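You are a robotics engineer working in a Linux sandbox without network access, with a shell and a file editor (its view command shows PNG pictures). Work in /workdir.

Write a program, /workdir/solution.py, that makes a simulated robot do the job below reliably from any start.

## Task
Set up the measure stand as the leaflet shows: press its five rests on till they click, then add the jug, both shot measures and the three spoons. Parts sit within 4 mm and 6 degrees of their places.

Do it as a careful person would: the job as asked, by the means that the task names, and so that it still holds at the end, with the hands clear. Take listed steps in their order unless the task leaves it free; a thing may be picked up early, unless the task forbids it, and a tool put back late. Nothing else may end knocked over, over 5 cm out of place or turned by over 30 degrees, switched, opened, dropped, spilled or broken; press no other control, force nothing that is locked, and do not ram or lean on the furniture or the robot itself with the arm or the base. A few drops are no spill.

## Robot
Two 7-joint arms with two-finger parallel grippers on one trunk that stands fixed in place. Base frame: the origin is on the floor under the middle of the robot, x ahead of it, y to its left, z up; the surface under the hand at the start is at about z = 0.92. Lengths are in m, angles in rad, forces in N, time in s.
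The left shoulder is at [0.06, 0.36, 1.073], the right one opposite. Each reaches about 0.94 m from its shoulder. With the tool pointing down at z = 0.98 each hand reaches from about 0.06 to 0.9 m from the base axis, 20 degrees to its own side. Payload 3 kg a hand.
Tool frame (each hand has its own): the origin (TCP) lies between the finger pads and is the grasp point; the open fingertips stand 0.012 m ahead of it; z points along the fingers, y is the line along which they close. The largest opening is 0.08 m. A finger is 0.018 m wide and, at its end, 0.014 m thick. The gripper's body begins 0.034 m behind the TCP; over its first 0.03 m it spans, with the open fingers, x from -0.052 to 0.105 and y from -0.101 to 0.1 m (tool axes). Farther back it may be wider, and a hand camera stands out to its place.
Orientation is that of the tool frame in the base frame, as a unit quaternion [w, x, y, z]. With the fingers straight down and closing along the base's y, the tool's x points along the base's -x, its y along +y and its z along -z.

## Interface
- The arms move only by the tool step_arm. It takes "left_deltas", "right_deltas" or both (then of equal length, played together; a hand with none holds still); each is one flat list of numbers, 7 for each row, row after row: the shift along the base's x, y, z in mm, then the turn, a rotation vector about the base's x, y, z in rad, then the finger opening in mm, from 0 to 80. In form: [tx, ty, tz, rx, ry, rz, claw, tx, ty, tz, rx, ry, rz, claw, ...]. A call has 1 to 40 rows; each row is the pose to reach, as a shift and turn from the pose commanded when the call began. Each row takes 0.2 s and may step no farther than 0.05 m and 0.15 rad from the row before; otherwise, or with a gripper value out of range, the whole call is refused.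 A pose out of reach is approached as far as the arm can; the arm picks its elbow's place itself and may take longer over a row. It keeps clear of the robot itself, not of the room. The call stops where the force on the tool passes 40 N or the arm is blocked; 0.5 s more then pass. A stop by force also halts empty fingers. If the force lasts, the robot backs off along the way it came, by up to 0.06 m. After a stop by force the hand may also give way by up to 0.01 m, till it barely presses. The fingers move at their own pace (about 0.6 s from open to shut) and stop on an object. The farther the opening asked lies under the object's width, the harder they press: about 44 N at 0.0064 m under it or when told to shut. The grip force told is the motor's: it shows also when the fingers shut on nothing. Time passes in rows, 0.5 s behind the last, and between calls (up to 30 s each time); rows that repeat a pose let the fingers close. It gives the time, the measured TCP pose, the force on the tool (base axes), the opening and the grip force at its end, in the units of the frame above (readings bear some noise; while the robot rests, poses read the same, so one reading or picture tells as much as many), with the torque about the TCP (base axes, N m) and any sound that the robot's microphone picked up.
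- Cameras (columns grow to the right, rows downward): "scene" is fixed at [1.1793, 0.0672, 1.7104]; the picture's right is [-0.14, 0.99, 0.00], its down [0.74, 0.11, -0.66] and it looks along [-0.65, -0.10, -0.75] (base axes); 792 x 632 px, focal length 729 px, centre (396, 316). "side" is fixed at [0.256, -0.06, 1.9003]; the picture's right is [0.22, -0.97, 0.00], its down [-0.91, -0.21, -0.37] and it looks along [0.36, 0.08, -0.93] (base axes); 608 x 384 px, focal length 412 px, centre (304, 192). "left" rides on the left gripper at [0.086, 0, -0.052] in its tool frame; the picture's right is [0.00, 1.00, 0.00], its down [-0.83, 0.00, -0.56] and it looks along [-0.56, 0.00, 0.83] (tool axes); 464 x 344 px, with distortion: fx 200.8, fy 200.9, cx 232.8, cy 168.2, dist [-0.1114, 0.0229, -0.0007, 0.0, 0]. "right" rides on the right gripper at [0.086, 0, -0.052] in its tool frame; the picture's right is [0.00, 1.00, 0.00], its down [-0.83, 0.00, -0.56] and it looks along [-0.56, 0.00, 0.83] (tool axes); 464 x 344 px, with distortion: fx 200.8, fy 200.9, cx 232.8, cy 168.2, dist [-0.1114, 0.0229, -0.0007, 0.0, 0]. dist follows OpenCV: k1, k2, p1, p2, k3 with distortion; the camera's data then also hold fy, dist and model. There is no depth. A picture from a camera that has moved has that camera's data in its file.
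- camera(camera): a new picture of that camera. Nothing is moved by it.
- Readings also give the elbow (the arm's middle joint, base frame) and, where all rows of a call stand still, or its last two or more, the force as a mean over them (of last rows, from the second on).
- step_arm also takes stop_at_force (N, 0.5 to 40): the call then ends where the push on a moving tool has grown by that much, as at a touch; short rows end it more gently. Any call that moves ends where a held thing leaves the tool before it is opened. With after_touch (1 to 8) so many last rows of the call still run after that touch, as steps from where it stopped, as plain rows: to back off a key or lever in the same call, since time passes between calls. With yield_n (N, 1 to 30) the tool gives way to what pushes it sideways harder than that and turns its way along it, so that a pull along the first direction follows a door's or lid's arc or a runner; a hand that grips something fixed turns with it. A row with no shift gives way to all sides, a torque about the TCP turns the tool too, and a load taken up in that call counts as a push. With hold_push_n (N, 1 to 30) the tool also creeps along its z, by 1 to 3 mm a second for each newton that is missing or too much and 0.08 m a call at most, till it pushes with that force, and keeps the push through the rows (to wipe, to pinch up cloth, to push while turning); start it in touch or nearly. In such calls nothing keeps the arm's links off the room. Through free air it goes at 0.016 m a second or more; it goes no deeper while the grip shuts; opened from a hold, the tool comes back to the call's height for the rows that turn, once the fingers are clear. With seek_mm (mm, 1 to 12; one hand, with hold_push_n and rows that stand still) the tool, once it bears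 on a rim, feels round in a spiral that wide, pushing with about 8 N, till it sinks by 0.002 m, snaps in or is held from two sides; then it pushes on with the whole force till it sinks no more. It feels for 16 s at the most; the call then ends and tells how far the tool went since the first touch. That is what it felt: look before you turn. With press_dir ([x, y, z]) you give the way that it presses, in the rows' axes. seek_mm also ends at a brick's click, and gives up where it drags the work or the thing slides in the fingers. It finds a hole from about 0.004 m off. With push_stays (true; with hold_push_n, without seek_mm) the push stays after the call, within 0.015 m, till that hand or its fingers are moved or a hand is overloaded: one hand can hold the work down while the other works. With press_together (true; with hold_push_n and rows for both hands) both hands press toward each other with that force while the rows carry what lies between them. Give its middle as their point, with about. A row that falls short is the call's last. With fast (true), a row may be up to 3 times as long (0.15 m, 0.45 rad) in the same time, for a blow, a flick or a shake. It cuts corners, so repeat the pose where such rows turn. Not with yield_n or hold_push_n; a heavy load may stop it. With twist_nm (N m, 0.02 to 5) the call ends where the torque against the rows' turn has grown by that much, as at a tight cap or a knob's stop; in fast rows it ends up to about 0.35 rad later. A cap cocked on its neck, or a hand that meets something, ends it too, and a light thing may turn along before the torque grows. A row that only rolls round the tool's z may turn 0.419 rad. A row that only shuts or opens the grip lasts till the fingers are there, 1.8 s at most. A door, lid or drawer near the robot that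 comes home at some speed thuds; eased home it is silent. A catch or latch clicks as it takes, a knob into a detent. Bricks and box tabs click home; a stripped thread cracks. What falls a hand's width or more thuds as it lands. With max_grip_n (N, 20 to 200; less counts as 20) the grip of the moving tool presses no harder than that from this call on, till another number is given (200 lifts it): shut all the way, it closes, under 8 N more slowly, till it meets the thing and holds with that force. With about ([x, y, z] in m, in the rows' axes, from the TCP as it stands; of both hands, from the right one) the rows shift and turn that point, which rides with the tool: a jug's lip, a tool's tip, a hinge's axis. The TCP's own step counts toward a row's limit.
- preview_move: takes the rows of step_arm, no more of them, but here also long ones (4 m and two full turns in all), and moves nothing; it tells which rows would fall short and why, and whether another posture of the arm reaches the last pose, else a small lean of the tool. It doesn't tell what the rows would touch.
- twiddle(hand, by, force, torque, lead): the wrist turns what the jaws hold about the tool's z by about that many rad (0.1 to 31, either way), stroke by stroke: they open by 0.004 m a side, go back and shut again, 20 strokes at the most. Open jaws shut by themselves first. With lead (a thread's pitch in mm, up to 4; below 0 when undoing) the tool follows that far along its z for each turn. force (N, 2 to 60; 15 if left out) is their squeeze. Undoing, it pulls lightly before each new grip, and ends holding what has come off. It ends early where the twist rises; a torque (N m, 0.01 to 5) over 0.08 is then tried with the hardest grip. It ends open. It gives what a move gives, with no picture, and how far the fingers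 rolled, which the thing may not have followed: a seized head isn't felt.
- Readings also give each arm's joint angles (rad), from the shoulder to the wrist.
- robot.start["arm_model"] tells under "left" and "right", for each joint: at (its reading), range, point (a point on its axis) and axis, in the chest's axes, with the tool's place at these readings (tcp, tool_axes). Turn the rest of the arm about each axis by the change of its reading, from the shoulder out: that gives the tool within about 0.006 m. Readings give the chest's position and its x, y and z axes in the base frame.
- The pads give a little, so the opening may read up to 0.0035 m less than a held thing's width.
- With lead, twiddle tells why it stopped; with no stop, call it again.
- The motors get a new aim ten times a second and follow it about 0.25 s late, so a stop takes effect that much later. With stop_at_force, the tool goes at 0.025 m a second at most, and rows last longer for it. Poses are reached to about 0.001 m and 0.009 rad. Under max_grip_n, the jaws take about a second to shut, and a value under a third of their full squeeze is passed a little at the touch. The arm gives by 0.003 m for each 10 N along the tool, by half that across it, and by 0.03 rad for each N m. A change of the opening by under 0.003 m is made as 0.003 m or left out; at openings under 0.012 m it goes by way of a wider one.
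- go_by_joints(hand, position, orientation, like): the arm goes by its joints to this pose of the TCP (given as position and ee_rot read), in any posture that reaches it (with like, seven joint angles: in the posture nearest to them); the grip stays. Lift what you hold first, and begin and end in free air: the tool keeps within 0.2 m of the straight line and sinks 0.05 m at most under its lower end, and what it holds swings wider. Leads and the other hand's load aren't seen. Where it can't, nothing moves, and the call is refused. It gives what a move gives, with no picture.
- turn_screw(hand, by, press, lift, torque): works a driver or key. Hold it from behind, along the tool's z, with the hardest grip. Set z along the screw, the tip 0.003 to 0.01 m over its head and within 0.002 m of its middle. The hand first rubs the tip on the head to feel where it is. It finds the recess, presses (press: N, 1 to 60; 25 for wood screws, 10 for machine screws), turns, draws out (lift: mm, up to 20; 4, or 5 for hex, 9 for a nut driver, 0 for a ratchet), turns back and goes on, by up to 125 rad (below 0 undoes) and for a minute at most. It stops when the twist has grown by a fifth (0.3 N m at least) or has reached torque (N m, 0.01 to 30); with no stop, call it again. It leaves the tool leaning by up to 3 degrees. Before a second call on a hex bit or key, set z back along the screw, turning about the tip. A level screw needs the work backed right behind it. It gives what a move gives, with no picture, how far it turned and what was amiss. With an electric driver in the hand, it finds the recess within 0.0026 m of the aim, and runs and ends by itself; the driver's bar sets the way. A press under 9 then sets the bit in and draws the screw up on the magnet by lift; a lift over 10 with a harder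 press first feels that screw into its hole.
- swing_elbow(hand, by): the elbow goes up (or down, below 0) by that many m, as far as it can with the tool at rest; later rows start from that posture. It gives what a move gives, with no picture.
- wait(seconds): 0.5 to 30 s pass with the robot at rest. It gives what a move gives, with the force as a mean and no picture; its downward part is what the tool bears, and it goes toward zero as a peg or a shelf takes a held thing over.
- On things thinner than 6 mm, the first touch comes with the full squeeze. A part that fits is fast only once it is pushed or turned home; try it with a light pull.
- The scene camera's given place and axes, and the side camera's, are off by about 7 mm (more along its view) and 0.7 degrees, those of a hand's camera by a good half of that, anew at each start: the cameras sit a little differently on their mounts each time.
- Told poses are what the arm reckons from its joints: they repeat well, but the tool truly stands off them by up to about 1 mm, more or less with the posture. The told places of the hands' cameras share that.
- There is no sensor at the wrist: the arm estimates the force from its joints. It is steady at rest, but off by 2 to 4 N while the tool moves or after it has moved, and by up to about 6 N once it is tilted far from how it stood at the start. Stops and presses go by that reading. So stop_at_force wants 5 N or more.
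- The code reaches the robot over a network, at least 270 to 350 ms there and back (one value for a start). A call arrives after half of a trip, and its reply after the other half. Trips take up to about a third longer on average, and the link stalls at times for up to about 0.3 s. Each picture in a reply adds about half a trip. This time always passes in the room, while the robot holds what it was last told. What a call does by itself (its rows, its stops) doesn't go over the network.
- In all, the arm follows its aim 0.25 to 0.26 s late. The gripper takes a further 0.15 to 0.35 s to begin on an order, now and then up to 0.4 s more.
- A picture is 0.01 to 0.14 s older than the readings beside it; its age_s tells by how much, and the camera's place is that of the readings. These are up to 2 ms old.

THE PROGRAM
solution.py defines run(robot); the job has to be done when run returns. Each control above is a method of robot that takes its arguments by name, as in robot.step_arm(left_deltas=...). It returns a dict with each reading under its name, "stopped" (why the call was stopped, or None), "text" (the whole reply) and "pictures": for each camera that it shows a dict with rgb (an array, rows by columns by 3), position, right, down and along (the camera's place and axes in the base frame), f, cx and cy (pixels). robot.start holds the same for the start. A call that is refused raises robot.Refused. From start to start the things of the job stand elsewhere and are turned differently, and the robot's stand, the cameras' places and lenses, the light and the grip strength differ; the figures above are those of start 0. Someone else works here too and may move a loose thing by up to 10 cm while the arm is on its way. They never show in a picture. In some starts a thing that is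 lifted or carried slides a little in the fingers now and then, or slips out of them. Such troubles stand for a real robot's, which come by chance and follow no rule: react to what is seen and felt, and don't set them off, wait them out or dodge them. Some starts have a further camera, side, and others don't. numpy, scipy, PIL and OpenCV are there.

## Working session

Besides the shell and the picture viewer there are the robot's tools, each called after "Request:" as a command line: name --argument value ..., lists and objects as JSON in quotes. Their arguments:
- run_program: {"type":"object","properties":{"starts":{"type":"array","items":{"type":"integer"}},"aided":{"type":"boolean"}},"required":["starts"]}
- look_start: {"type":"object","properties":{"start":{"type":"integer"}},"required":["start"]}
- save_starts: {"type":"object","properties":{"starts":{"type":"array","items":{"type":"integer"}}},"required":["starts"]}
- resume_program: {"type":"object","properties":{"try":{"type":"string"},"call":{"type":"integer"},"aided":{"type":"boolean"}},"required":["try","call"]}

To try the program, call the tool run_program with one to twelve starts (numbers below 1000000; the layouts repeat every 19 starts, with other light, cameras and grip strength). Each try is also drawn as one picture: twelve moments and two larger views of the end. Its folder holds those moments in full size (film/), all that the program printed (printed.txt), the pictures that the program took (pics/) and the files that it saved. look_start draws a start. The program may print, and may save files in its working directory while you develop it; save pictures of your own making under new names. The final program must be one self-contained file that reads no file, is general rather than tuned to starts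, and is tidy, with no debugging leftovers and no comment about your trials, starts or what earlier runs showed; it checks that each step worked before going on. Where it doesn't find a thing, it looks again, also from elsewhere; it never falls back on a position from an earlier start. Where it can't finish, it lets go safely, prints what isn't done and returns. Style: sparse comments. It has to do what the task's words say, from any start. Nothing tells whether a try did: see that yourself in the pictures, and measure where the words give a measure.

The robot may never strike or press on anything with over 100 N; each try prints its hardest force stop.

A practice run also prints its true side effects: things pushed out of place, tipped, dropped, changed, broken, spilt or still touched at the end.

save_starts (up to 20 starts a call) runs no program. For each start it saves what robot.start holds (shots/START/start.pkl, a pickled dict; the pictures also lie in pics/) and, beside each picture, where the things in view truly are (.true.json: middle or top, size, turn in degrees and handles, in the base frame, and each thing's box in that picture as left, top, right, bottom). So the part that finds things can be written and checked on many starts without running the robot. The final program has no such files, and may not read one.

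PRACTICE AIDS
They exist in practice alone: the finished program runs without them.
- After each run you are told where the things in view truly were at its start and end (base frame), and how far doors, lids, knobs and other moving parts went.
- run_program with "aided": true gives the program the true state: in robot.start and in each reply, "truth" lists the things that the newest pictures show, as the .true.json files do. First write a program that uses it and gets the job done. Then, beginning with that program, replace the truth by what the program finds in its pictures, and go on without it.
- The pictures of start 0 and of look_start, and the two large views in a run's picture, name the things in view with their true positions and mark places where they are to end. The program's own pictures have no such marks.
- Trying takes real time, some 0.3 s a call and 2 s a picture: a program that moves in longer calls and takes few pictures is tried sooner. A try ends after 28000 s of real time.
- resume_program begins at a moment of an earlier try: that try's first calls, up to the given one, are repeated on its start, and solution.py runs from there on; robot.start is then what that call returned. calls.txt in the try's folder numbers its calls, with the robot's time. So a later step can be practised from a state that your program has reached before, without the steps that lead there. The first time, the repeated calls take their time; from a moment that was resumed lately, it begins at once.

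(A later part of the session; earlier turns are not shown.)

```bash
cd /workdir && cat src/c_vision.py
```

```text
# ---------------------------------------------------------------- pictures

FOCAL, MIDDLE, SIZE = 200.0, np.array([260.0, 182.0]), (520, 364)
TABLE = 0.92
AREA, CELL, GRID = np.array([[0.15, -0.75], [1.05, 0.85]]), 2 * MM, (450, 800)


class View:
    """A hand camera's picture, undistorted and white-balanced."""

    def __init__(self, picture, hand, tool, gap, mounts):
        self.hand, self.tool, self.gap, self.mounts = hand, tool, gap, mounts
        axes = np.c_[picture["right"], picture["down"], picture["along"]]
        self.told = shift(picture["position"])
        self.told[:3, :3] = Rotation.from_matrix(axes).as_matrix()
        lens = np.array([[picture["f"], 0, picture["cx"]],
                         [0, picture.get("fy", picture["f"]), picture["cy"]], [0, 0, 1]])
        ideal = np.array([[FOCAL, 0, MIDDLE[0]], [0, FOCAL, MIDDLE[1]], [0, 0, 1]])
        u, v = cv2.initUndistortRectifyMap(lens, np.array(picture.get("dist", [0.0] * 5), float),
                                           None, ideal, SIZE, cv2.CV_32F)
        rgb = np.ascontiguousarray(picture["rgb"], np.float32)
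        rgb = cv2.remap(rgb, u, v, cv2.INTER_CUBIC, borderMode=cv2.BORDER_REPLICATE)
        rows, columns = picture["rgb"].shape[:2]
        self.framed = (u > 2) & (u < columns - 3) & (v > 2) & (v < rows - 3)
        self.framed[[0, -1]] = self.framed[:, [0, -1]] = False
        self.framed[int(MIDDLE[1] + 0.72 * FOCAL):] = False
        self.clear = self.framed & ~self.cover([apply(tool, solid) for solid in finger_solids(gap)], 3)
        self.rgb, self.cache = np.clip(rgb, 0, 255) / self._white(rgb), {}

    def without(self, solids, outlines=()):
        """The view less what these solids cover and the edges of these (shape, pose) pairs."""
        lines = np.zeros(SIZE[::-1], np.uint8)
        for shape, pose in outlines:
            u, v = np.round(Contour(shape, pose, self, 1.0).uv).astype(int).T
            lines[v, u] = 1
        view = copy.copy(self)
        view.cache = {}
        view.clear = self.clear & ~self.cover(solids, 2) & (cv2.dilate(lines, np.ones((3, 3), np.uint8)) == 0)
        return view

    def _white(self, rgb):
        pixels = rgb[::3, ::3][self.clear[::3, ::3]]
        pale = pixels[pixels.min(1) >= np.percentile(pixels.min(1), 70)]
        return np.maximum(np.median(pale, 0), 30).astype(np.float32)

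    @property
    def pose(self):
        return self.told @ self.mounts[self.hand]

    def project(self, points):
        seen = apply(inv(self.pose), points)
        return FOCAL * seen[..., :2] / np.maximum(seen[..., 2:], 0.005) + MIDDLE

    def cover(self, solids, grow=0):
        mask = np.zeros(SIZE[::-1], np.uint8)
        for solid in solids:
            if apply(inv(self.pose), solid)[:, 2].min() > 0.005:
                hull = cv2.convexHull(np.clip(self.project(solid), -4000, 4000).astype(np.float32))
                cv2.fillConvexPoly(mask, np.round(hull * 8).astype(np.int32), 1, shift=3)
        if grow:
            mask = cv2.dilate(mask, np.ones((2 * grow + 1, 2 * grow + 1), np.uint8))
        return mask > 0

    def from_above(self, image, height):
        """An image laid out on a level plane, and how much it counts there."""
        camera = inv(self.pose)
        lens = np.array([[FOCAL, 0, MIDDLE[0]], [0, FOCAL, MIDDLE[1]], [0, 0, 1]])
        plane = lens @ np.c_[camera[:3, 1] * CELL, camera[:3, 0] * CELL, apply(camera, [*AREA[0], height])]
        rays = np.dstack([*np.meshgrid(*(np.arange(n) for n in SIZE)), np.ones(SIZE[::-1])]) @ np.linalg.inv(lens).T
        weight = (ramp(-unit(rays) @ self.pose[2, :3], 0.5, 0.75) * self.clear).astype(np.float32)
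        return [cv2.warpPerspective(a, plane, GRID[::-1], flags=cv2.INTER_LINEAR | cv2.WARP_INVERSE_MAP)
                for a in (image, weight)]

    def tone(self, colour):
        """How well each pixel has this colour, from 0 to 1."""
        if colour not in self.cache:
            r, g, b = cv2.GaussianBlur(self.rgb, (0, 0), 0.7).transpose(2, 0, 1)
            self.cache[colour] = COLOURS[colour](r, g, b).astype(np.float32)
        return self.cache[colour]

    def slope(self, colour):
        """A tone's gradient (with no colour, the edges of any kind) and whether the pixel is clear."""
        if ("slope", colour) not in self.cache:
            if colour:
                field = np.dstack(gradient(self.tone(colour), 1.2)) * 3.5
            else:
                field = edge_field(self.rgb)
            self.cache["slope", colour] = np.dstack([field * self.clear[..., None], self.clear]).astype(np.float32)
        return self.cache["slope", colour]


def gradient(image, blur):
    image = cv2.GaussianBlur(image, (0, 0), blur)
    return [cv2.Sobel(image, -1, *d, scale=0.125) for d in ((1, 0), (0, 1))]


def edge_field(rgb):
    """Edges of either sign, as vectors of twice their normal's angle."""
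    gx, gy = gradient(rgb, 0.6)
    mean = np.full((1, 3), 1 / 3, np.float32)
    along, across = cv2.transform(gx * gx - gy * gy, mean), cv2.transform(2 * gx * gy, mean)
    field = np.dstack([along, across]) / (cv2.magnitude(along, across) + 0.025 ** 2)[..., None]
    return cv2.GaussianBlur(field, (0, 0), 0.7)


def ramp(value, zero, one):
    return np.clip((value - zero) / (one - zero), 0, 1)


COLOURS = {
    "dark": lambda r, g, b: 3 * (1 - r),
    "black": lambda r, g, b: ramp(g, 0.55, 0.38) * ramp((r + 0.05) / (b + 0.05), 1.33, 1.16),
    "brass": lambda r, g, b: ramp((g - b) / (r + 0.05), 0.255, 0.34) * ramp(r - b, 0.1, 0.2),
    "glitter": lambda r, g, b: ramp(np.sqrt(np.abs(cv2.cornerMinEigenVal(np.ascontiguousarray(g), 3))), 0.004, 0.02),
    "walnut": lambda r, g, b: ramp((r + 0.02) / (g + 0.02), 1.12, 1.25) * ramp(g, 0.65, 0.5),
    "beech": lambda r, g, b: ramp((r + 0.02) / (b + 0.02), 1.3, 1.5) * ramp(g, 0.35, 0.5),
}


def pick(image, uv):
    """The pixels nearest to these places."""
    u = np.clip((uv[..., 0] + 0.5).astype(np.int32), 0, SIZE[0] - 1)
    v = np.clip((uv[..., 1] + 0.5).astype(np.int32), 0, SIZE[1] - 1)
    return image[v, u]


def sample(image, uv):
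    uv = uv.astype(np.float32)
    return cv2.remap(image, uv[..., 0], uv[..., 1], cv2.INTER_LINEAR)


class Contour:
    """Where a shape's edges should be in a view: points, pixels and outward normals."""

    def __init__(self, shape, pose, view, spacing=3.0, masked=True):
        camera = view.pose
        relative = inv(camera) @ pose
        points, tangents, signs = shape.edges(relative, spacing / FOCAL)
        seen, tangents = apply(relative, points), tangents @ relative[:3, :3].T
        depth = np.maximum(seen[:, 2:], 0.005)
        flat = seen[:, :2] / depth
        along = unit(tangents[:, :2] - flat * tangents[:, 2:])
        normal = np.c_[along[:, 1], -along[:, 0]]
        uv = FOCAL * flat + MIDDLE
        keep = pick(view.clear if masked else view.framed, uv) & (seen[:, 2] > 0.02)
        self.uv, self.normal, self.signs, self.seen, self.points = uv, normal, signs, seen, apply(camera, seen)
        self.pull_seen = FOCAL * np.c_[normal, -(normal * flat).sum(1)] / depth
        self.pull = self.pull_seen @ camera[:3, :3].T
        self.keep(keep)

    def keep(self, which):
        for name, values in list(vars(self).items()):
            setattr(self, name, values[which])

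    def search(self, view, reach, colour=None):
        """How far out along each normal the picture's edge lies (px), and how clear it is."""
        steps = np.arange(-reach - 1.5, reach + 1.6, 0.5)
        line = self.uv[:, None] + steps[:, None] * self.normal[:, None]
        side = self.normal[:, None, ::-1] * [1, -1]
        image = view.tone(colour) if colour else view.rgb
        profile = sum(sample(image, line + k * side) for k in (-1, 0, 1)) / 3
        change = profile[:, :-2] - profile[:, 2:]
        edge = change * self.signs[:, None] * 0.3 if colour else np.sqrt((change ** 2).mean(2))
        edge = np.maximum(edge, 0) * pick(view.clear, line[:, 1:-1])
        before, peak, after = edge[:, :-2], edge[:, 1:-1], edge[:, 2:]
        strength = peak / (peak + 0.04) * (peak > before) * (peak >= after) * (peak > 0.012)
        best = np.argmax(strength * np.exp(-0.7 * (steps[2:-2] / reach) ** 2), 1)
        at = np.arange(len(best)), best
        bend = np.minimum(before[at] - 2 * peak[at] + after[at], -1e-6)
        return steps[2:-2][best] + np.clip(0.25 * (before[at] - after[at]) / bend, -0.3, 0.3), strength[at]


def spread(turns, shifts):
    return np.r_[np.broadcast_to(turns, 3) * DEG, np.broadcast_to(shifts, 3) * MM]


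def fit(shape, pose, views, slack, reaches=(4, 3, 2, 2, 1.5), colour=None, calibrate=False, prior=None, axes=np.eye(3)):
    """Moves a pose till the shape's edges lie on the pictures' edges.

    slack is how far it may stray from the prior, in these axes; with calibrate the cameras' mounts are fitted too.
    """
    prior = pose if prior is None else prior
    hands = sorted({v.hand for v in views}) if calibrate else []
    stiffness = np.diag(np.r_[slack, np.tile(spread(0.5, (4, 4, 8)), len(hands))] ** -2.0)
    both = np.kron(np.eye(2), axes)
    stiffness[:6, :6] = both @ stiffness[:6, :6] @ both.T
    for reach in reaches:
        strayed = np.concatenate([offset(prior, pose)] + [offset(np.eye(4), views[0].mounts[h]) for h in hands])
        normal, pull = stiffness.copy(), -stiffness @ strayed
        for view in views:
            contour = Contour(shape, pose, view)
            if len(contour.uv) < 4:
                continue
            gap, strength = contour.search(view, reach, colour)
            weight = strength ** 2 / (1 + (gap / (0.45 * reach)) ** 2) ** 2
            rows = np.zeros((len(gap), len(stiffness)))
            rows[:, :6] = np.c_[np.cross(contour.points - pose[:3, 3], contour.pull), contour.pull]
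            if calibrate:
                at = 6 + 6 * hands.index(view.hand)
                rows[:, at:at + 6] = -np.c_[np.cross(contour.seen, contour.pull_seen), contour.pull_seen]
            normal += (rows.T * weight) @ rows
            pull += (rows.T * weight) @ gap
        step = np.linalg.solve(normal, pull)
        pose = nudge(pose, step[:6])
        for i, hand in enumerate(hands):
            mounts = views[0].mounts
            mounts[hand] = mounts[hand] @ nudge(np.eye(4), step[6 + 6 * i:12 + 6 * i])
    return pose
```

```bash
cd /workdir && cat src/d_find.py src/e_arm.py src/f_space.py
```

```text
# ---------------------------------------------------------------- searching

def peaks(score, apart, least, count):
    """The places on the table where a map is highest."""
    score, found = score.copy(), []
    while len(found) < count:
        _, top, _, (j, i) = cv2.minMaxLoc(score)
        if top < least:
            break
        found.append(np.array([*(AREA[0] + np.array([i, j]) * CELL), TABLE]))
        cv2.circle(score, (j, i), int(apart / CELL), -1, -1)
    return found


def colour_map(views, colour, height):
    layers = [view.from_above(view.tone(colour), height) for view in views]
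    return sum(tone * weight for tone, weight in layers) / (sum(weight for _, weight in layers) + 0.2)


def outline_map(shape, lie, views):
    """Where a shape's rim, or else its outline from above, is found in the views."""
    if lie[2, 2] > 0.7:
        path = shape.wires[0][0]
        points, tangents = (path[1:] + path[:-1]) / 2, np.diff(path, axis=0)
    else:
        points, tangents, _ = shape.edges(inv(shift(0, 0, 1) @ DOWN) @ lie, 3 * MM)
    points, tangents = apply(lie, points), tangents @ lie[:3, :3].T
    layers = [view.from_above(view.rgb, TABLE + np.median(points[:, 2])) for view in views]
    field = sum(edge_field(rgb) * weight[..., None] for rgb, weight in layers)
    field /= (sum(weight for _, weight in layers) + 0.3)[..., None]
    radii = np.hypot(points[:, 0], points[:, 1])
    half, best = int(radii.max() / CELL) + 2, np.zeros(GRID, np.float32)
    for yaw in np.arange(0, 2 * np.pi, 0.003 / np.clip(np.ptp(radii), 0.0001, 0.02)):
        cells = np.round(apply(turn(Z * yaw), points)[:, :2] / CELL).astype(int) + half
        doubled = np.exp(-2j * (np.arctan2(tangents[:, 1], tangents[:, 0]) + yaw)) / len(points)
        kernel = np.zeros((2 * half + 1, 2 * half + 1), complex)
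        np.add.at(kernel, tuple(cells.T), doubled)
        best = np.maximum(best, cv2.filter2D(field[..., 0], -1, kernel.real) + cv2.filter2D(field[..., 1], -1, kernel.imag))
    return best


def sweep(shape, poses, views, slides=np.zeros((1, 3))):
    """Tries each pose with these shifts; gives (score, pose) at its best place, best first."""
    ranked = []
    for pose in poses:
        total, count = np.zeros(len(slides)), np.full(len(slides), 10.0)
        for view in views:
            contour = Contour(shape, pose, view, 4.0, masked=False)
            if shape.colour:
                contour.keep(contour.signs != 0)
            if len(contour.uv) < 4:
                continue
            seen = contour.seen.astype(np.float32) + (slides @ view.pose[:3, :3]).astype(np.float32)[:, None]
            uv = FOCAL * seen[..., :2] / np.maximum(seen[..., 2:], 0.005) + MIDDLE.astype(np.float32)
            field = cv2.remap(view.slope(shape.colour), uv, None, cv2.INTER_NEAREST)
            nx, ny = contour.normal.T.astype(np.float32)
            if shape.colour:
                value = np.clip(-(field[..., 0] * nx + field[..., 1] * ny) * contour.signs, -1, 0.8)
            else:
                value = field[..., 0] * (nx * nx - ny * ny) + field[..., 1] * (2 * nx * ny)
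            total += value.sum(1)
            count += (field[..., 2].sum(1) + len(nx)) / 2
        best = np.argmax(total / count)
        ranked.append((total[best] / count[best], shift(slides[best]) @ pose))
    return sorted(ranked, key=first, reverse=True)


def agreement(shape, pose, views):
    """The share of a shape's edges that the pictures show, less where its colour is missing."""
    found = count = 0
    for view in views:
        contour = Contour(shape, pose, view)
        if shape.colour:
            contour.keep(contour.signs != 0)
        if len(contour.uv) < 4:
            continue
        gap, strength = contour.search(view, 1.5)
        value = ramp(strength, 0.25, 0.55) * np.exp(-(gap / 1.2) ** 2)
        if shape.colour == "glitter":
            value *= pick(view.tone("glitter"), contour.uv)
        if shape.colour in ("black", "brass"):
            inside = view.cover([apply(pose, s) for s in shape.solids]) & view.clear
            beside = pick(view.tone(shape.colour), contour.uv + 2.5 * contour.normal)
            value *= (1 - 0.6 * beside) * ramp(view.tone(shape.colour)[inside].sum() / (inside.sum() + 1), 0.2, 0.65)
        found, count = found + value.sum(), count + len(value)
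    return found / (count + 10)


def find_slab(shape, colour, views):
    """A long board lying on the table, roughly crosswise."""
    size = np.ptp(shape.solids[0], axis=0)
    score = cv2.blur(colour_map(views, colour, TABLE + 0.01), (int(size[1] / CELL), int(size[0] / CELL)))
    outline, best = Shape(shape.solids, colour=colour), (0, None)
    for seed in peaks(score, 0.08, 0.25, 2):
        poses = [shift(seed) @ turn(Z * yaw * DEG) for yaw in range(-40, 41, 2)]
        best = max(best, sweep(outline, poses, views, disc(0.04, 0.004))[0], key=first)
    if best[0] < 0.2:
        return None
    slack = spread((0.05, 0.05, 3), (8, 8, 0.2))
    pose = fit(outline, best[1], views, slack, (8, 6, 4), colour)
    pose = sweep(outline, [pose @ shift(Y * along) for along in np.arange(-0.06, 0.06, 0.003)], views)[0][1]
    return fit(outline, pose, views, slack, (6, 4, 3), colour)


def fit_stand(views, calibrate):
    """Finds the stand in one hand's views; with calibrate also how that hand's camera sits on its mount."""
    mounts, hand = views[0].mounts, views[0].hand
    guesses = [pose for pose in (find_slab(STAND, "walnut", [view]) for view in views) if pose is not None]
    prior = nudge(guesses[0], np.median([offset(guesses[0], guess) for guess in guesses], 0))
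    prior[2, 3] = TABLE
    slab, slack, found = Shape(STAND.solids), spread((0.05, 0.05, 3), (10, 10, 0.7)), []
    stages = ((slab, "walnut", (16, 12, 8, 6, 4)), (slab, "dark", (8, 6, 4)), (STAND, "dark", (6, 5, 4, 3, 2, 2)))
    for mount in [shift(Z * depth * MM) for depth in (0, -8, 8)] if calibrate else [mounts[hand]]:
        mounts[hand], stand = mount, prior
        for shape, colour, reaches in stages:
            stand = fit(shape, stand, views, slack, reaches, colour, calibrate, prior)
        found.append((agreement(STAND, stand, views), stand, mounts[hand]))
    _, stand, mounts[hand] = max(found, key=first)
    stand = fit(STAND, stand, views, slack, (4, 3, 3, 2, 2, 2, 1.5, 1.5), "dark", calibrate, prior)
    return agreement(STAND, stand, views), stand
# ---------------------------------------------------------------- arms

def tool_pose(position, yaw=0.0, pitch=0.0, roll=0.0):
    """Fingers down; a positive pitch swings them toward the camera's side."""
    return shift(position) @ turn(Z * yaw) @ turn(X * roll) @ turn(Y * pitch) @ DOWN


class Arm:
    def __init__(self, rig, hand):
        self.rig, self.hand = rig, hand
        self.side = 1 if hand == "left" else -1
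        self.opening, self.loaded, self.shunned = 0.08, False, []
        self.parking = tool_pose([0.35, 0.55 * self.side, 1.22])
        start = rig.robot.start
        self.shoulder = start["chest position"] + start["arm_model"][hand]["point"][0] @ np.array(start["chest axes"])

    def reading(self, name):
        return np.array(self.rig.reply[f"{self.hand}_{name}"], float)

    @property
    def pose(self):
        pose = shift(self.reading("position"))
        pose[:3, :3] = Rotation.from_quat(np.roll(self.reading("ee_rot"), -1)).as_matrix()
        return pose

    @property
    def gap(self):
        return float(self.reading("finger_gap"))

    @property
    def empty(self):
        return self.gap < 0.7 * MM or "left the tool" in str(self.rig.reply.get("stopped"))

    def wrist(self, poses):
        """Where the forearm ends at these tool poses."""
        along = poses[..., :3, 2]
        flange = poses[..., :3, 3] - 0.207 * along
        back = self.shoulder - flange
        return flange + 0.088 * unit(back - (back * along).sum(-1, keepdims=True) * along)

    def stretch(self, poses):
        """How far the arm is stretched at these tool poses: 0 is folded, 1 is straight."""
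        return (np.linalg.norm(self.wrist(poses) - self.shoulder, axis=-1) - 0.22) / (0.719 - 0.22)

    def reaches(self, poses):
        return np.abs(self.stretch(poses) - 0.53) < 0.45

    def twist(self, poses):
        """How far the wrist is wound from the middle of its range."""
        reach = poses[..., :3, 3] - self.shoulder
        return wrap(yaw_of(poses @ DOWN) - np.arctan2(reach[..., 1], reach[..., 0]) + self.side * np.pi / 4)

    def wind(self, pose):
        """The pose's yaw, counted within the wrist's range, and its lean."""
        reach = pose[:3, 3] - self.shoulder
        yaw = np.arctan2(reach[1], reach[0]) - self.side * np.pi / 4 + self.twist(pose)
        return yaw, Rotation.from_matrix((turn(-Z * yaw) @ pose @ DOWN)[:3, :3]).as_rotvec()

    def between(self, a, b, speed=0.045, spin=0.14):
        """Poses from a to b that never wind the wrist past its ends."""
        (yaw_a, lean_a), (yaw_b, lean_b) = self.wind(a), self.wind(b)
        if abs(wrap(yaw_b - yaw_a)) < 0.3:
            yaw_b = yaw_a + wrap(yaw_b - yaw_a)
        n = int(max(distance(a, b)[0] / speed, (abs(yaw_b - yaw_a) + np.linalg.norm(lean_b - lean_a)) / spin)) + 1
        return [shift(a[:3, 3] + k * (b - a)[:3, 3]) @ turn(Z * (yaw_a + k * (yaw_b - yaw_a)))
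                @ turn(lean_a + k * (lean_b - lean_a)) @ DOWN for k in np.arange(1, n + 1) / n]

    def path(self, waypoints, speed=0.045, spin=0.14):
        path = [self.pose]
        for waypoint in waypoints:
            path += self.between(path[-1], waypoint, speed, spin)
        return path[1:]

    def rows(self, poses):
        here, rows, last = self.pose, [], np.zeros(3)
        for pose in poses:
            step = offset(here, pose)
            last = min((step[:3] + k * 2 * np.pi * unit(step[:3]) for k in (0, 1, -1)),
                       key=lambda vector: np.linalg.norm(vector - last))
            rows += [*(step[3:] / MM), *last, self.opening / MM]
        return {f"{self.hand}_deltas": [float(x) for x in rows]}

    def send(self, poses, **options):
        for i in range(0, len(poses), 20):
            rows = self.rows(self.between(self.pose, poses[i], 0.048, 0.145)[:-1] + poses[i:i + 20])
            reply = self.rig.call("step_arm", **rows, **options)
            if self.loaded and self.empty:
                self.loaded = False
                raise Trouble("it slipped out of the fingers")
            if reply["stopped"]:
                break
        return reply

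    def move(self, *waypoints, speed=0.045, **options):
        return self.send(self.path(waypoints, speed), **options)

    def can_follow(self, waypoints):
        try:
            reply = self.rig.robot.preview_move(**self.rows(self.path(waypoints, 0.2, 0.6)))
        except self.rig.robot.Refused:
            return False
        return "would fall short" not in reply["text"]

    def touch(self, target, force):
        """Goes gently toward a pose; gives how far short of it something stopped the tool."""
        self.move(target, speed=0.005, stop_at_force=force)
        return distance(self.pose, target)[0]

    def push(self, force, **options):
        return self.send([self.pose] * 10, hold_push_n=force, press_dir=[0, 0, -1], **options)

    def relax(self):
        """Takes back what the aim lies beyond a thing that the tool presses down on."""
        load = self.reading("force")[2]
        if load > 6:
            self.send([shift(Z * 0.3 * MM * (load - 3)) @ self.pose] * 2)

    def unwind(self):
        self.rig.call("go_by_joints", hand=self.hand, position=self.pose[:3, 3].tolist(), orientation=[0, 0, 1, 0],
                      like=[-0.5, -0.6, 0, 2.3, 0, 1.3, -0.5])

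    def settle(self, target):
        """Takes out what the arm lags behind its aim."""
        for _ in range(3):
            gone, turned = distance(self.pose, target)
            if gone < 0.45 * MM and turned < 0.006 or gone > 0.01:
                return
            self.send([target])

    def set_fingers(self, opening):
        self.opening, self.loaded = float(np.clip(opening, 0, 0.08)), False
        self.send([self.pose] * 2)


class Rig:
    """The robot, with its latest reply."""

    def __init__(self, robot):
        self.robot, self.reply = robot, robot.start
        self.arms = {hand: Arm(self, hand) for hand in HANDS}
        self.mounts = {hand: np.eye(4) for hand in HANDS}
        self.clicked = False

    def call(self, name, **arguments):
        try:
            self.reply = getattr(self.robot, name)(**arguments)
        except self.robot.Refused as refusal:
            raise Trouble(f"{name} was refused: {refusal}")
        self.clicked |= any(word in str(self.reply.get("heard")) for word in ("snap", "click"))
        return self.reply

    def look(self, hand):
        arm = self.arms[hand]
        picture = self.robot.camera(camera=hand)["pictures"][hand]
        return View(picture, hand, arm.pose, arm.gap, self.mounts)


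# ---------------------------------------------------------------- free space

LEAFLET = [box((x, 215), (-212, 212), (max((x - 78) / 0.51, 30),)) for x in range(79, 215, 2)]
# The bar's other things, in the stand's frame: bottles and shaker behind, tools and fruit at the sides.
SURROUNDINGS = [*(circle(41, 300, 224, y) for y in (273, 393, 503)), box((224, 400), (-900, 900), (300,)),
                box((184, 400), (560, 900), (300,)), box((148, 224), (-900, -212), (200,)),
                box((-60, 150), (-900, -203), (16,)), box((-152, 0), (-900, -323), (24,)),
                box((-250, 200), (610, 900), (80,))]


def skin(solid, spacing):
    """Points all over a convex solid."""
    points = []
    for a, b, c in solid[ConvexHull(solid, qhull_options="QJ").simplices]:
        n = int(np.linalg.norm([b - a, c - b, a - c], axis=1).max() / spacing) + 1
        i, j = np.triu_indices(n + 1)
        points.append(a + (np.outer(i, b - a) + np.outer(j - i, c - a)) / n)
    points = np.vstack([solid, *points])
    thinned = np.unique(np.round(points / spacing).astype(int), axis=0, return_index=True)[1]
    return np.vstack([solid, points[thinned]])


CAMERA = apply(shift(0.086, 0, -0.052) @ turn(-Y * 34 * DEG), box((-13, 13), (-13, 13), (0, -26)))
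BODY = np.vstack([skin(solid, 0.011) for solid in (
    box((-32, 32), (-102, 102), (-35, -100)), box((-52, -32), (-18, 18), (-45.5, -100)),
    CAMERA, box((32, 108), (-13, 13), (-75, -125)))]
    + [skin(lathe([(45, -100), (62, -150), (75, -270)], n=16), 0.025)])
FINGER = np.vstack([skin(solid, 0.004) for solid in finger_solids(0)[:3]])


def finger_points(gap):
    finger = FINGER + Y * gap / 2
    return np.vstack([finger, finger * [1, -1, 1]])


FINGER_SWEEP = np.vstack([finger_points(gap) for gap in (0, 0.04, 0.08)])


class Space:
    """A height map of what stands on the table."""

    def __init__(self, anchor, solids):
        heights = np.zeros(GRID, np.float32)
        solids = [apply(anchor, solid) for solid in LEAFLET + SURROUNDINGS] + list(solids)
        for solid in sorted(solids, key=lambda s: s[:, 2].max()):
            hull = cv2.convexHull(((solid[:, :2] - AREA[0]) / CELL)[:, ::-1].astype(np.float32))
            cv2.fillConvexPoly(heights, np.round(hull * 8).astype(np.int32), float(solid[:, 2].max() - TABLE), shift=3)
        self.heights, self.grown = heights, {0: heights}

    def height(self, spot):
        return -self.room(np.array([[*spot[:2], TABLE]]), 0)

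    def levels(self, spot, radius, highest):
        """The heights over the table at which something near this spot may rest."""
        reach = int(radius / CELL)
        i, j = np.clip((spot[:2] - AREA[0]) / CELL, reach, np.array(GRID) - reach - 1).astype(int)
        near = np.minimum(self.heights[i - reach:i + reach + 1, j - reach:j + reach + 1], highest)
        return np.arange(near.min(), near.max() + 0.002, 0.004)

    def room(self, points, margin):
        """How far the lowest of these points is over what lies within the margin (in cells) of it."""
        if margin not in self.grown:
            reach = np.arange(-margin, margin + 1)
            disc = np.hypot(*np.meshgrid(reach, reach)) <= margin + 0.3
            self.grown[margin] = cv2.dilate(self.heights, disc.astype(np.uint8))
        heights = self.grown[margin]
        i, j = (np.clip(((points[..., k] - AREA[0, k]) / CELL + 0.5).astype(np.int32), 0, heights.shape[k] - 1)
                for k in (0, 1))
        return (points[..., 2] - TABLE - heights[i, j]).min(-1)

    def room_at(self, poses, points, margin):
        poses = np.asarray(poses, np.float32)
        return self.room(points.astype(np.float32) @ poses[..., :3, :3].swapaxes(-1, -2) + poses[..., None, :3, 3], margin)

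    def safe_height(self, poses, load=None):
        """The least heights of the TCP at which the hand, open or with its load, passes freely."""
        poses = np.asarray(poses)
        points, spare = (FINGER_SWEEP, 0.01) if load is None else (load, 0.02)
        return poses[..., 2, 3] - np.minimum(self.room_at(poses, BODY, 7) - 0.016, self.room_at(poses, points, 5) - spare)

    def above(self, pose, rise=0.0, load=None):
        """The first free pose straight over this one."""
        return at_height(shift(Z * rise) @ pose, self.safe_height(pose, load))

    def route(self, arm, start, goal, load=None):
        """Poses that lead up, across and down, no higher than need be."""
        ways = []
        for corner in (goal, shift((start - goal)[:3, 3]) @ goal, shift((goal - start)[:3, 3]) @ start):
            way = [start, *arm.between(start, corner, 0.03), *arm.between(corner, goal, 0.03)]
            heights = maximum_filter1d(self.safe_height(way, load), 3)
            if load is None and distance(start, goal)[0] > 0.12:
                heights = np.maximum(heights, TABLE + 0.135)
            heights = np.minimum(np.maximum.accumulate(heights), np.maximum.accumulate(heights[::-1])[::-1])
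            way = [at_height(pose, height) for pose, height in zip(way, heights)]
            ways.append((heights.max() + 0.015 * bool(ways) + (not arm.reaches(np.array(way)).all()), way))
        return min(ways, key=first)[1]


def at_height(pose, height):
    return shift(0, 0, max(height - pose[2, 3], 0)) @ pose
```

```bash
cd /workdir && cat src/g_parts.py
```

```text
# ---------------------------------------------------------------- parts

class Part:
    """One thing to put on the stand.

    symmetry is how many yaws look alike (0 for round things). lies are the turns in which it usually
    rests, the right one first, and odd_lies those that a fall may add; sides masks the directions that
    are up in the wrong lies. It settles when let go with a lean of up to basins (degrees: the right way
    up, on a side). Its first solid is round, or nearly so, about the axis.
    """

    def __init__(self, name, shape, place, symmetry, grips, lies, odd_lies, sides, basins, clicks=False, axis=Z):
        self.name, self.shape, self.symmetry, self.grips, self.clicks = name, shape, symmetry, grips, clicks
        self.place, self.sides, self.basins, self.axis = shift(np.array(place) * MM), sides, np.array(basins) * DEG, axis
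        self.lies, self.odd_lies = ([self.laid(lie, shape.pivot) for lie in group] for group in (lies, odd_lies))
        self.core = Shape(shape.solids[:1], shape.wires, shape.colour) if axis is Z else shape
        self.skin = np.vstack([skin(solid, 0.005) for solid in shape.bulk])
        self.least = 0.42 if shape.colour == "glitter" else 0.5
        self.distinctness = 2 * shape.radius + 0.2 * bool(shape.colour)
        self.pose = self.last_pose = self.seen_by = None
        self.done = self.fell = False
        self.steps = self.searches = self.slides = self.checked = 0

    def possible_lies(self):
        return self.lies + self.odd_lies * self.fell

    def laid(self, orientation, point, shape=None):
        """The part so turned, with this point over the origin and its lowest point at height 0."""
        point, corners = apply(orientation, point), apply(orientation, (shape or self.shape).corners)
        return shift(-point[0], -point[1], -corners[:, 2].min()) @ orientation

    def spins(self, symmetry=1):
        period = 2 * np.pi / symmetry
        return np.linspace(0, period, int(period * self.shape.radius / 0.005) + 1, endpoint=False)

    def yaws(self, lie):
        if abs(lie[2, 2]) < 0.9999:
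            return self.spins()
        return self.spins(self.symmetry) if self.symmetry else [0.0]

    def middle(self, pose=None):
        return apply(self.pose if pose is None else pose, self.shape.middle)

    def solids(self, pose=None):
        return [apply(self.pose if pose is None else pose, solid) for solid in self.shape.bulk]

    def likenesses(self):
        return [turn(Z * yaw) for yaw in np.linspace(0, 2 * np.pi, self.symmetry or 24, endpoint=False)]

    def astray(self, pose, stand):
        """How far a pose is from the part's place: (distance, angle). Heights are seen less well and count half."""
        places = [stand @ self.place @ likeness for likeness in self.likenesses()]
        place = min(places, key=lambda other: distance(other, pose)[1])
        angle = distance(place, pose)[1] if self.symmetry else tilt_of(inv(place) @ pose)
        return np.linalg.norm((self.middle(pose) - self.middle(place)) * [1, 1, 0.5]), angle

    def in_place(self, pose, stand, allowance=1.0):
        gone, turned = self.astray(pose, stand)
        return gone < 2.8 * MM * allowance and turned < 4.5 * DEG * allowance

    def load(self, hold, width):
        """The held part and the fingers, as points in the tool frame."""
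        return np.vstack([apply(inv(hold), self.skin), finger_points(width)])

    def clear_of_palm(self, holds):
        points = (self.skin[::4] - holds[:, None, :3, 3]) @ holds[:, :3, :3]
        return (points[..., 2] > np.where(np.abs(points[..., 0]) < 0.036, -0.032, -0.043)).all(1)

    def refine(self, pose, views):
        """The (agreement, pose) that fitting leads to."""
        loose = self.clicks or self.fell
        free = 15 if loose else 0.12 / self.shape.radius
        pose = fit(self.shape, pose, views, spread((free, free, 10), (5, 5, 4 if loose else 2)),
                   (7, 5, 4, 3, 2, 1.5, 1.5), self.shape.colour if self.shape.colour == "dark" else None)
        return agreement(self.shape, pose, views), pose

    def shows_in(self, view, share):
        uv = view.project(apply(self.pose, self.skin[::7]))
        return np.linalg.norm(view.pose[:3, 3] - self.middle()) < 0.25 and pick(view.clear, uv).mean() > share

    def seems_gone(self, view):
        pose = fit(self.shape, self.pose, [view], spread((0.3, 0.3, 3), (3, 3, 0.3)), (6, 4, 3, 2, 1.5))
        there = agreement(self.shape, pose, [view]) > 0.25 and np.linalg.norm(self.middle(pose) - self.middle()) < 5 * MM
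        return self.shows_in(view, 0.45) and not there

    def slid(self, view):
        """The held part's pose if it has slid down in the fingers or swung between them, else None."""
        def settled(pose):
            pose = fit(self.shape, pose, [view], spread(2, 1.2), (5, 4, 3, 2, 1.5),
                       self.shape.colour if self.shape.colour == "dark" else None)
            return agreement(self.shape, pose, [view]), pose

        closing, pivot = view.tool[:3, 1], apply(view.tool, Z * 0.006)
        down = unit(np.cross(closing, np.cross(closing, Z)))
        slides = np.array([down * a + np.cross(closing, down) * b for a in range(-2, 5, 2) for b in range(-4, 5, 2)]) * MM
        step = min(0.004 / self.shape.radius, 0.12)
        poses = [turn(closing * angle, pivot) @ shift(down * depth) @ self.pose
                 for depth in (0, 0.007, 0.014, 0.021) for angle in np.arange(-12, 13) * step]
        unmoved = settled(self.pose)
        moved = max((settled(pose) for _, pose in sweep(self.shape, poses, [view], slides)[:5]), key=first)
        gone, turned = np.linalg.norm(self.middle(moved[1]) - self.middle()), distance(moved[1], self.pose)[1]
        if moved[0] > max(unmoved[0] + 0.12, 0.38) and (gone > 5.5 * MM or turned > 12 * DEG):
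            return moved[1]
        return None

    def polish(self, found, views):
        """Tries other leans and heights than those found."""
        lean = min(0.009 / self.shape.radius, 0.3)
        for _ in range(3):
            middle = self.middle(found[1])
            changes = [turn(axis * angle, middle) for axis in found[1][:3, :3].T for angle in (lean, -lean)]
            changes += [shift(Z * 0.004), shift(-Z * 0.003), np.eye(4)]
            other = max((self.refine(change @ found[1], views) for change in changes), key=first)
            gain, found = other[0] - found[0], max(found, other, key=first)
            if gain < 0.02:
                break
        return found

    def around(self, spot, views, ground, radius, close=False):
        """The best (agreement, pose) near a spot, in any lie and yaw."""
        levels, starts = ground.levels(spot, 0.024, 0.022), []
        slides = disc(radius, max(2 * MM, radius / 8), levels - levels[0])
        for lie in self.possible_lies():
            poses = [shift(*spot[:2], TABLE + levels[0]) @ turn(Z * yaw) @ lie for yaw in self.yaws(lie)]
            starts += sweep(self.shape, poses, views, slides)[:1 + 2 * close]
        best = max(starts, key=first)[0]
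        found = max((self.refine(pose, views) for score, pose in starts if score >= min(0.6 * best, best)), key=first)
        if self.clicks and (close or 0.3 < found[0] < 0.7):
            found = self.polish(found, views)
        return found if ground.height(self.middle(found[1])) < 0.028 else (0, found[1])

    def tumbled(self, guess, views, space, radius):
        """The best (agreement, pose) near a guess, for a part that may lie on other things any way up."""
        core, along = self.core, guess[:3, :3] @ self.axis
        ways = directions(min(0.01 / core.radius, 0.4))
        if self.axis is not Z:
            ways = ways[(np.abs(ways[:, 2]) < 0.028 / core.radius) & (ways @ along > np.cos(0.06 / core.radius))]
        turns = [self.laid(swing(along, way) @ guess, core.middle, core) for way in ways]
        starts = []
        for tile in apply(guess, core.middle) + disc(radius, 0.021):
            levels = space.levels(tile, core.radius, 0.05)
            poses = [shift(*tile[:2], TABLE + levels[0]) @ pose for pose in turns]
            starts += sweep(core, poses, views, disc(0.012, 0.003, levels - levels[0]))[:2]
        found = []
        for _, pose in sorted(starts, key=first, reverse=True)[:14]:
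            pose = fit(core, pose, views, spread(15, 4), (6, 4, 3, 2))
            if self.symmetry:
                spins = {2: self.spins(), 1: np.array([0, 0.5, -0.5]), 0: np.arange(12) * np.pi / 6}[self.axis.argmax()]
                spun = [pose @ turn(self.axis * angle, core.middle * (self.axis is X)) for angle in spins]
                pose = sweep(self.shape, spun, views, disc(0.002, 0.002, (-0.002, 0, 0.002)))[0][1]
            found.append(self.refine(pose, views))
        return max((self.polish(one, views) for one in sorted(found, key=first)[-3:]), key=first)

    def locate(self, views, ground, space):
        """The best (agreement, pose) close to where the part is thought to be."""
        found = self.refine(self.pose, views)
        if found[0] < 0.75 or self.clicks:
            found = max(found, self.around(apply(self.pose, self.shape.pivot), views, ground, 0.012, True), key=first)
        if found[0] < 0.7 and self.fell:
            found = max(found, self.tumbled(found[1], views, space, 0), key=first)
        if self.fell and not self.symmetry and self.wrong_end_up(found[1], views):
            return found[0], found[1] @ turn(X * np.pi, self.shape.middle)
        return found

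    def wrong_end_up(self, pose, views):
        """Which end of a round part is open shows only while it stands on one of them."""
        if abs(pose[2, 2]) < 0.8:
            return pose[:3, 2] @ self.pose[:3, 2] < 0
        return self.looks_open(pose, views) != (pose[2, 2] > 0)

    def looks_open(self, pose, views):
        return True

    def sightings(self, views, ground):
        """Where in the views the part may be, as (agreement, pose)."""
        if self.clicks:
            score = cv2.GaussianBlur(colour_map(views, self.shape.colour, TABLE + 0.02), (0, 0), 2.5)
            seeds, radius = peaks(score * (ground.heights < 0.028), 0.028, 0.4, 8), 0.022
        else:
            score = np.max([outline_map(self.shape, lie, views) for lie in self.possible_lies()], 0)
            if self.shape.colour == "glitter":
                score *= cv2.GaussianBlur(colour_map(views, "glitter", TABLE + 0.01), (0, 0), 3)
            seeds, radius = peaks(score * (ground.heights < 0.015), 0.02, 0.06, 6), 0.006
        return [self.around(seed, nearest_views(views, seed), ground, radius) for seed in seeds]


def nearest_views(views, point, count=3):
    """The views that show this point best."""
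    def cost(view):
        near = point + np.vstack([circle(20, 0, n=6), circle(20, 30, n=6)])
        return np.linalg.norm(view.pose[:3, 3] - point) + 1 - pick(view.clear, view.project(near)).mean()

    return sorted(views, key=cost)[:count]


class Grips:
    """A family of tool poses in a part's frame, with their costs (sizes in mm and degrees).

    Each seat is a point, the way in and the line of closing; the pads' deepest corner goes past
    the point by the bite. Only exact grips hold a part well enough to put it in its place.
    """

    def __init__(self, seats, width, opening, bites, pitches, rolls=(0,), cost=0.0, exact=True):
        self.width, self.opening, self.exact = width * MM, opening * MM, exact
        frames = []
        for point, way_in, closing in seats:
            frames.append(shift(np.array(point) * MM))
            frames[-1][:3, :3] = np.c_[np.cross(closing, way_in), closing, way_in]
        holds, costs = [], []
        for (rank, bite), pitch, roll, flip in itertools.product(enumerate(bites), pitches, rolls, (0, np.pi)):
            tip = 12 * np.cos(pitch * DEG) + 9 * abs(np.sin(pitch * DEG))
            holds.append(turn(X * roll * DEG) @ shift(Z * (bite - tip) * MM) @ turn(Y * pitch * DEG) @ turn(Z * flip))
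            costs.append(cost + 0.8 * rank + abs(roll) / 10 + abs(pitch) / 60)
        self.poses = (np.array(frames)[:, None] @ np.array(holds)).reshape(-1, 4, 4)
        self.costs = np.tile(costs, len(frames))


def both_ways(*angles):
    return sorted({sign * angle for angle in angles for sign in (1, -1)}, key=abs)


def round_grips(up, diameter, height, bites):
    """Grips from the upper end of a round part; up is the vertical in the part's frame."""
    lines = [turn(Z * (np.arctan2(up[1], up[0]) + a * DEG))[:3, 1] for a in np.arange(0, 180, 7.5)]
    seats = [((0, 0, height), -Z, line) if up[2] > 0 else ((0, 0, 0), Z, line) for line in lines]
    return [Grips(seats[::2], diameter, diameter + spare, bites, both_ways(0, 12, 24), cost=cost, exact=up[2] > 0)
            for spare, cost in ((13, 0), (7, 1))] + [
        Grips(seats, diameter, diameter + 11, (min(bites[0], 15),), both_ways(30, 35, 42), exact=False)]


def loose_grips(up, points, closing, width, bites, rolls=(0,)):
    """Grips from above along this line of closing, for a part that lies any way up."""
    seats = [(point, unit(np.cross(closing, np.cross(closing, up))), closing) for point in points]
    return [Grips(seats, width, width + spare, bites, both_ways(0, 10, 20, 26, 31, 36), rolls, cost, False)
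            for spare, cost in ((12, 0), (6, 1))]


def lying_grips(up, diameter, heights):
    across = turn(Z * np.arctan2(up[1], up[0]))[:3, 1]
    return loose_grips(up, [(0, 0, height) for height in heights], across, diameter, (6.3, 5, 3.7))


def fork_grips(up):
    return [Grips([((0, 0, 37.9), -Z, Y)], 5.8, 18, (11,), both_ways(0, 10, 20))] + lying_grips(up, 16.9, (15, 22, 8))


def cup_grips(diameter, height, bites):
    return lambda up: round_grips(up, diameter, height, bites) + lying_grips(up, diameter, (height / 2, height - 7))


def handle_rest_grips(up):
    side, along = Y * np.sign(up[1] + 1e-9), (0, 9, -9, 18, -18, 30, -30)
    flat = [(7 * side + (x, 0, 17), -side, Z) for x in along[:5]]
    boss = [(away * side + (0, 0, 33.9), -Z, -np.cross(side, Z)) for away in (9.7, 11.5)]
    return [Grips([((0, 0, 33.9), -Z, Y)], 14, 26, (17, 14), both_ways(0, 10, 20)),
            Grips(flat, 33.9, 46, (12, 8, 5), both_ways(0, 12, 24), exact=False),
            Grips(flat, 33.9, 41, (12, 8, 5), both_ways(0, 12, 24), both_ways(0, 11), cost=1, exact=False),
            Grips(boss, 28, 33, (5.2,), (62, 67, 72), exact=False),
            *loose_grips(up, [(x, 0, 15) for x in along], Y, 14, (0, -5), both_ways(0, 15))]


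def spoon_grips(radius, depth):
    """The handle by its edges; a spoon that lies face down or on edge, by the dome of its bowl."""
    def grips(up):
        handle = [(0, radius + along, depth - 0.7) for along in (12.5, 17, 22, 32, 42, 52, 62)]
        dome = [((0, 0, depth - 2.2), Z, turn(Z * a * DEG)[:3, 1]) for a in (0, 25, -25, 60, -60, 90)]
        found = [Grips([(point, -Z, X) for point in handle[:3]], 14.6, 24, (8, 6.3, 4.6),
                       both_ways(0, 6, 12), both_ways(0, 8, 16, 20))]
        if up[2] < 0.95:
            found += loose_grips(up, handle, X, 14.6, (8, 5), both_ways(0, 15))
        if abs(up[0]) > 0.4:
            top = unit(up * (X + Z))
            found.append(Grips([(point, -top, np.cross(Y, top)) for point in handle], 1.4, 24, (4, 1), both_ways(0, 15), exact=False))
        if up[2] < 0.5:
            found += [Grips(dome, 2 * radius, 2 * radius + spare, (0, -1.5), both_ways(0, 15, 28, 35, 50, 70, 90),
                            cost=cost, exact=False) for spare, cost in ((11, 0), (6, 1))]
        return found

    return grips


def bar_spoon_grips(up):
    """The shaft; to roll it over, the disc at its end."""
    top = unit(up * (X + Z))
    found = [Grips([((0, along, 0), -Z, X)], 3.6, 18, (7, 5), both_ways(0, 8), both_ways(0, 12), abs(along) / 20)
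             for along in (5, -20, 30)]
    found += [Grips([((0, along, 0), -top, np.cross(Y, top))], 3.6, 18, (7, 4.5), (0,), both_ways(0, 15), abs(along) / 15, False)
              for along in (5, -20, 30, -45, 60)]
    return found + [Grips([((0, 135.8, 0) + top * 12.8, -top, Y)], 2, 14, (8.5,), both_ways(15, 28, 35), cost=2, exact=False)]


def jug_grips(up):
    """Pinches of the wall, clear of the handle and the spout."""
    wall = [turn(Z * a * DEG) @ shift(49.3, 0, 108) @ turn(Y * 6.5 * DEG) for a in (-30, 0, 30, 55, 125, 150, 180, 210)]
    return [Grips([(w[:3, 3], -w[:3, 2], w[:3, 0]) for w in wall], 2.5, 20, (24,), both_ways(0, 12))]


def make_parts():
    """The parts in the leaflet's order."""
    upright, side, over = np.eye(4), turn(X * np.pi / 2), turn(Y * np.pi)

    def fork(peg):
        lies = [upright] + [side @ turn(Z * roll * DEG) for roll in (0, 45, 90, 135)]
        return Part("fork rest", fork_shape(), (*peg, STAND_TOP), 2, fork_grips, lies, [], X + Y, (4, 15), True)

    def cup(name, peg, radius, height, bites):
        return Part(name, cup_shape(radius, height), (*peg, STAND_TOP), 0, cup_grips(2 * radius, height, bites),
                    [upright, turn(X * 22 * DEG), side], [over], X + Y, (35, 10), True)

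    def spoon(name, peg, radius, depth, length, height, dip):
        return Part(name, spoon_shape(radius, depth, length), (*peg, height), 1, spoon_grips(radius, depth),
                    [turn(-X * dip * DEG)], [over], Z, (88, 0))

    def measure(name, height, bites, basins):
        return Part(name, measure_shape(height), (*RINGS[name][:2], STAND_TOP), 0, cup_grips(36.7, height, bites),
                    [upright], [side], X + Y, basins)

    return [
        fork(PEGS[0]),
        fork(PEGS[1]),
        Part("handle rest", handle_rest_shape(), (14, -75, STAND_TOP), 2, handle_rest_grips,
             [upright, side], [over], Y, (4, 55), True, X),
        cup("small cup", PEGS[5], 16.4, 21, (16, 12, 9)),
        cup("large cup", PEGS[4], 21.4, 18, (13.5, 10.5, 8)),
        spoon("tablespoon", PEGS[4], 19.9, 21, 89.8, 23.3, 12.4),
        spoon("teaspoon", PEGS[5], 13.9, 14, 83.8, 30.2, 9.1),
        Part("bar spoon", bar_spoon_shape(), (-52, -1, 40.1), 1, bar_spoon_grips,
             [turn(X * 1.4 * DEG)], [], X + Z, (88, 0), axis=Y),
        measure("single measure", 26.3, (15, 12), (30, 20)),
        measure("double measure", 76.3, (26, 18), (8, 45)),
        Part("jug", jug_shape(), (*RINGS["jug"][:2], STAND_TOP), 1, jug_grips, [upright], [], Z, (10, 0)),
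    ]
```

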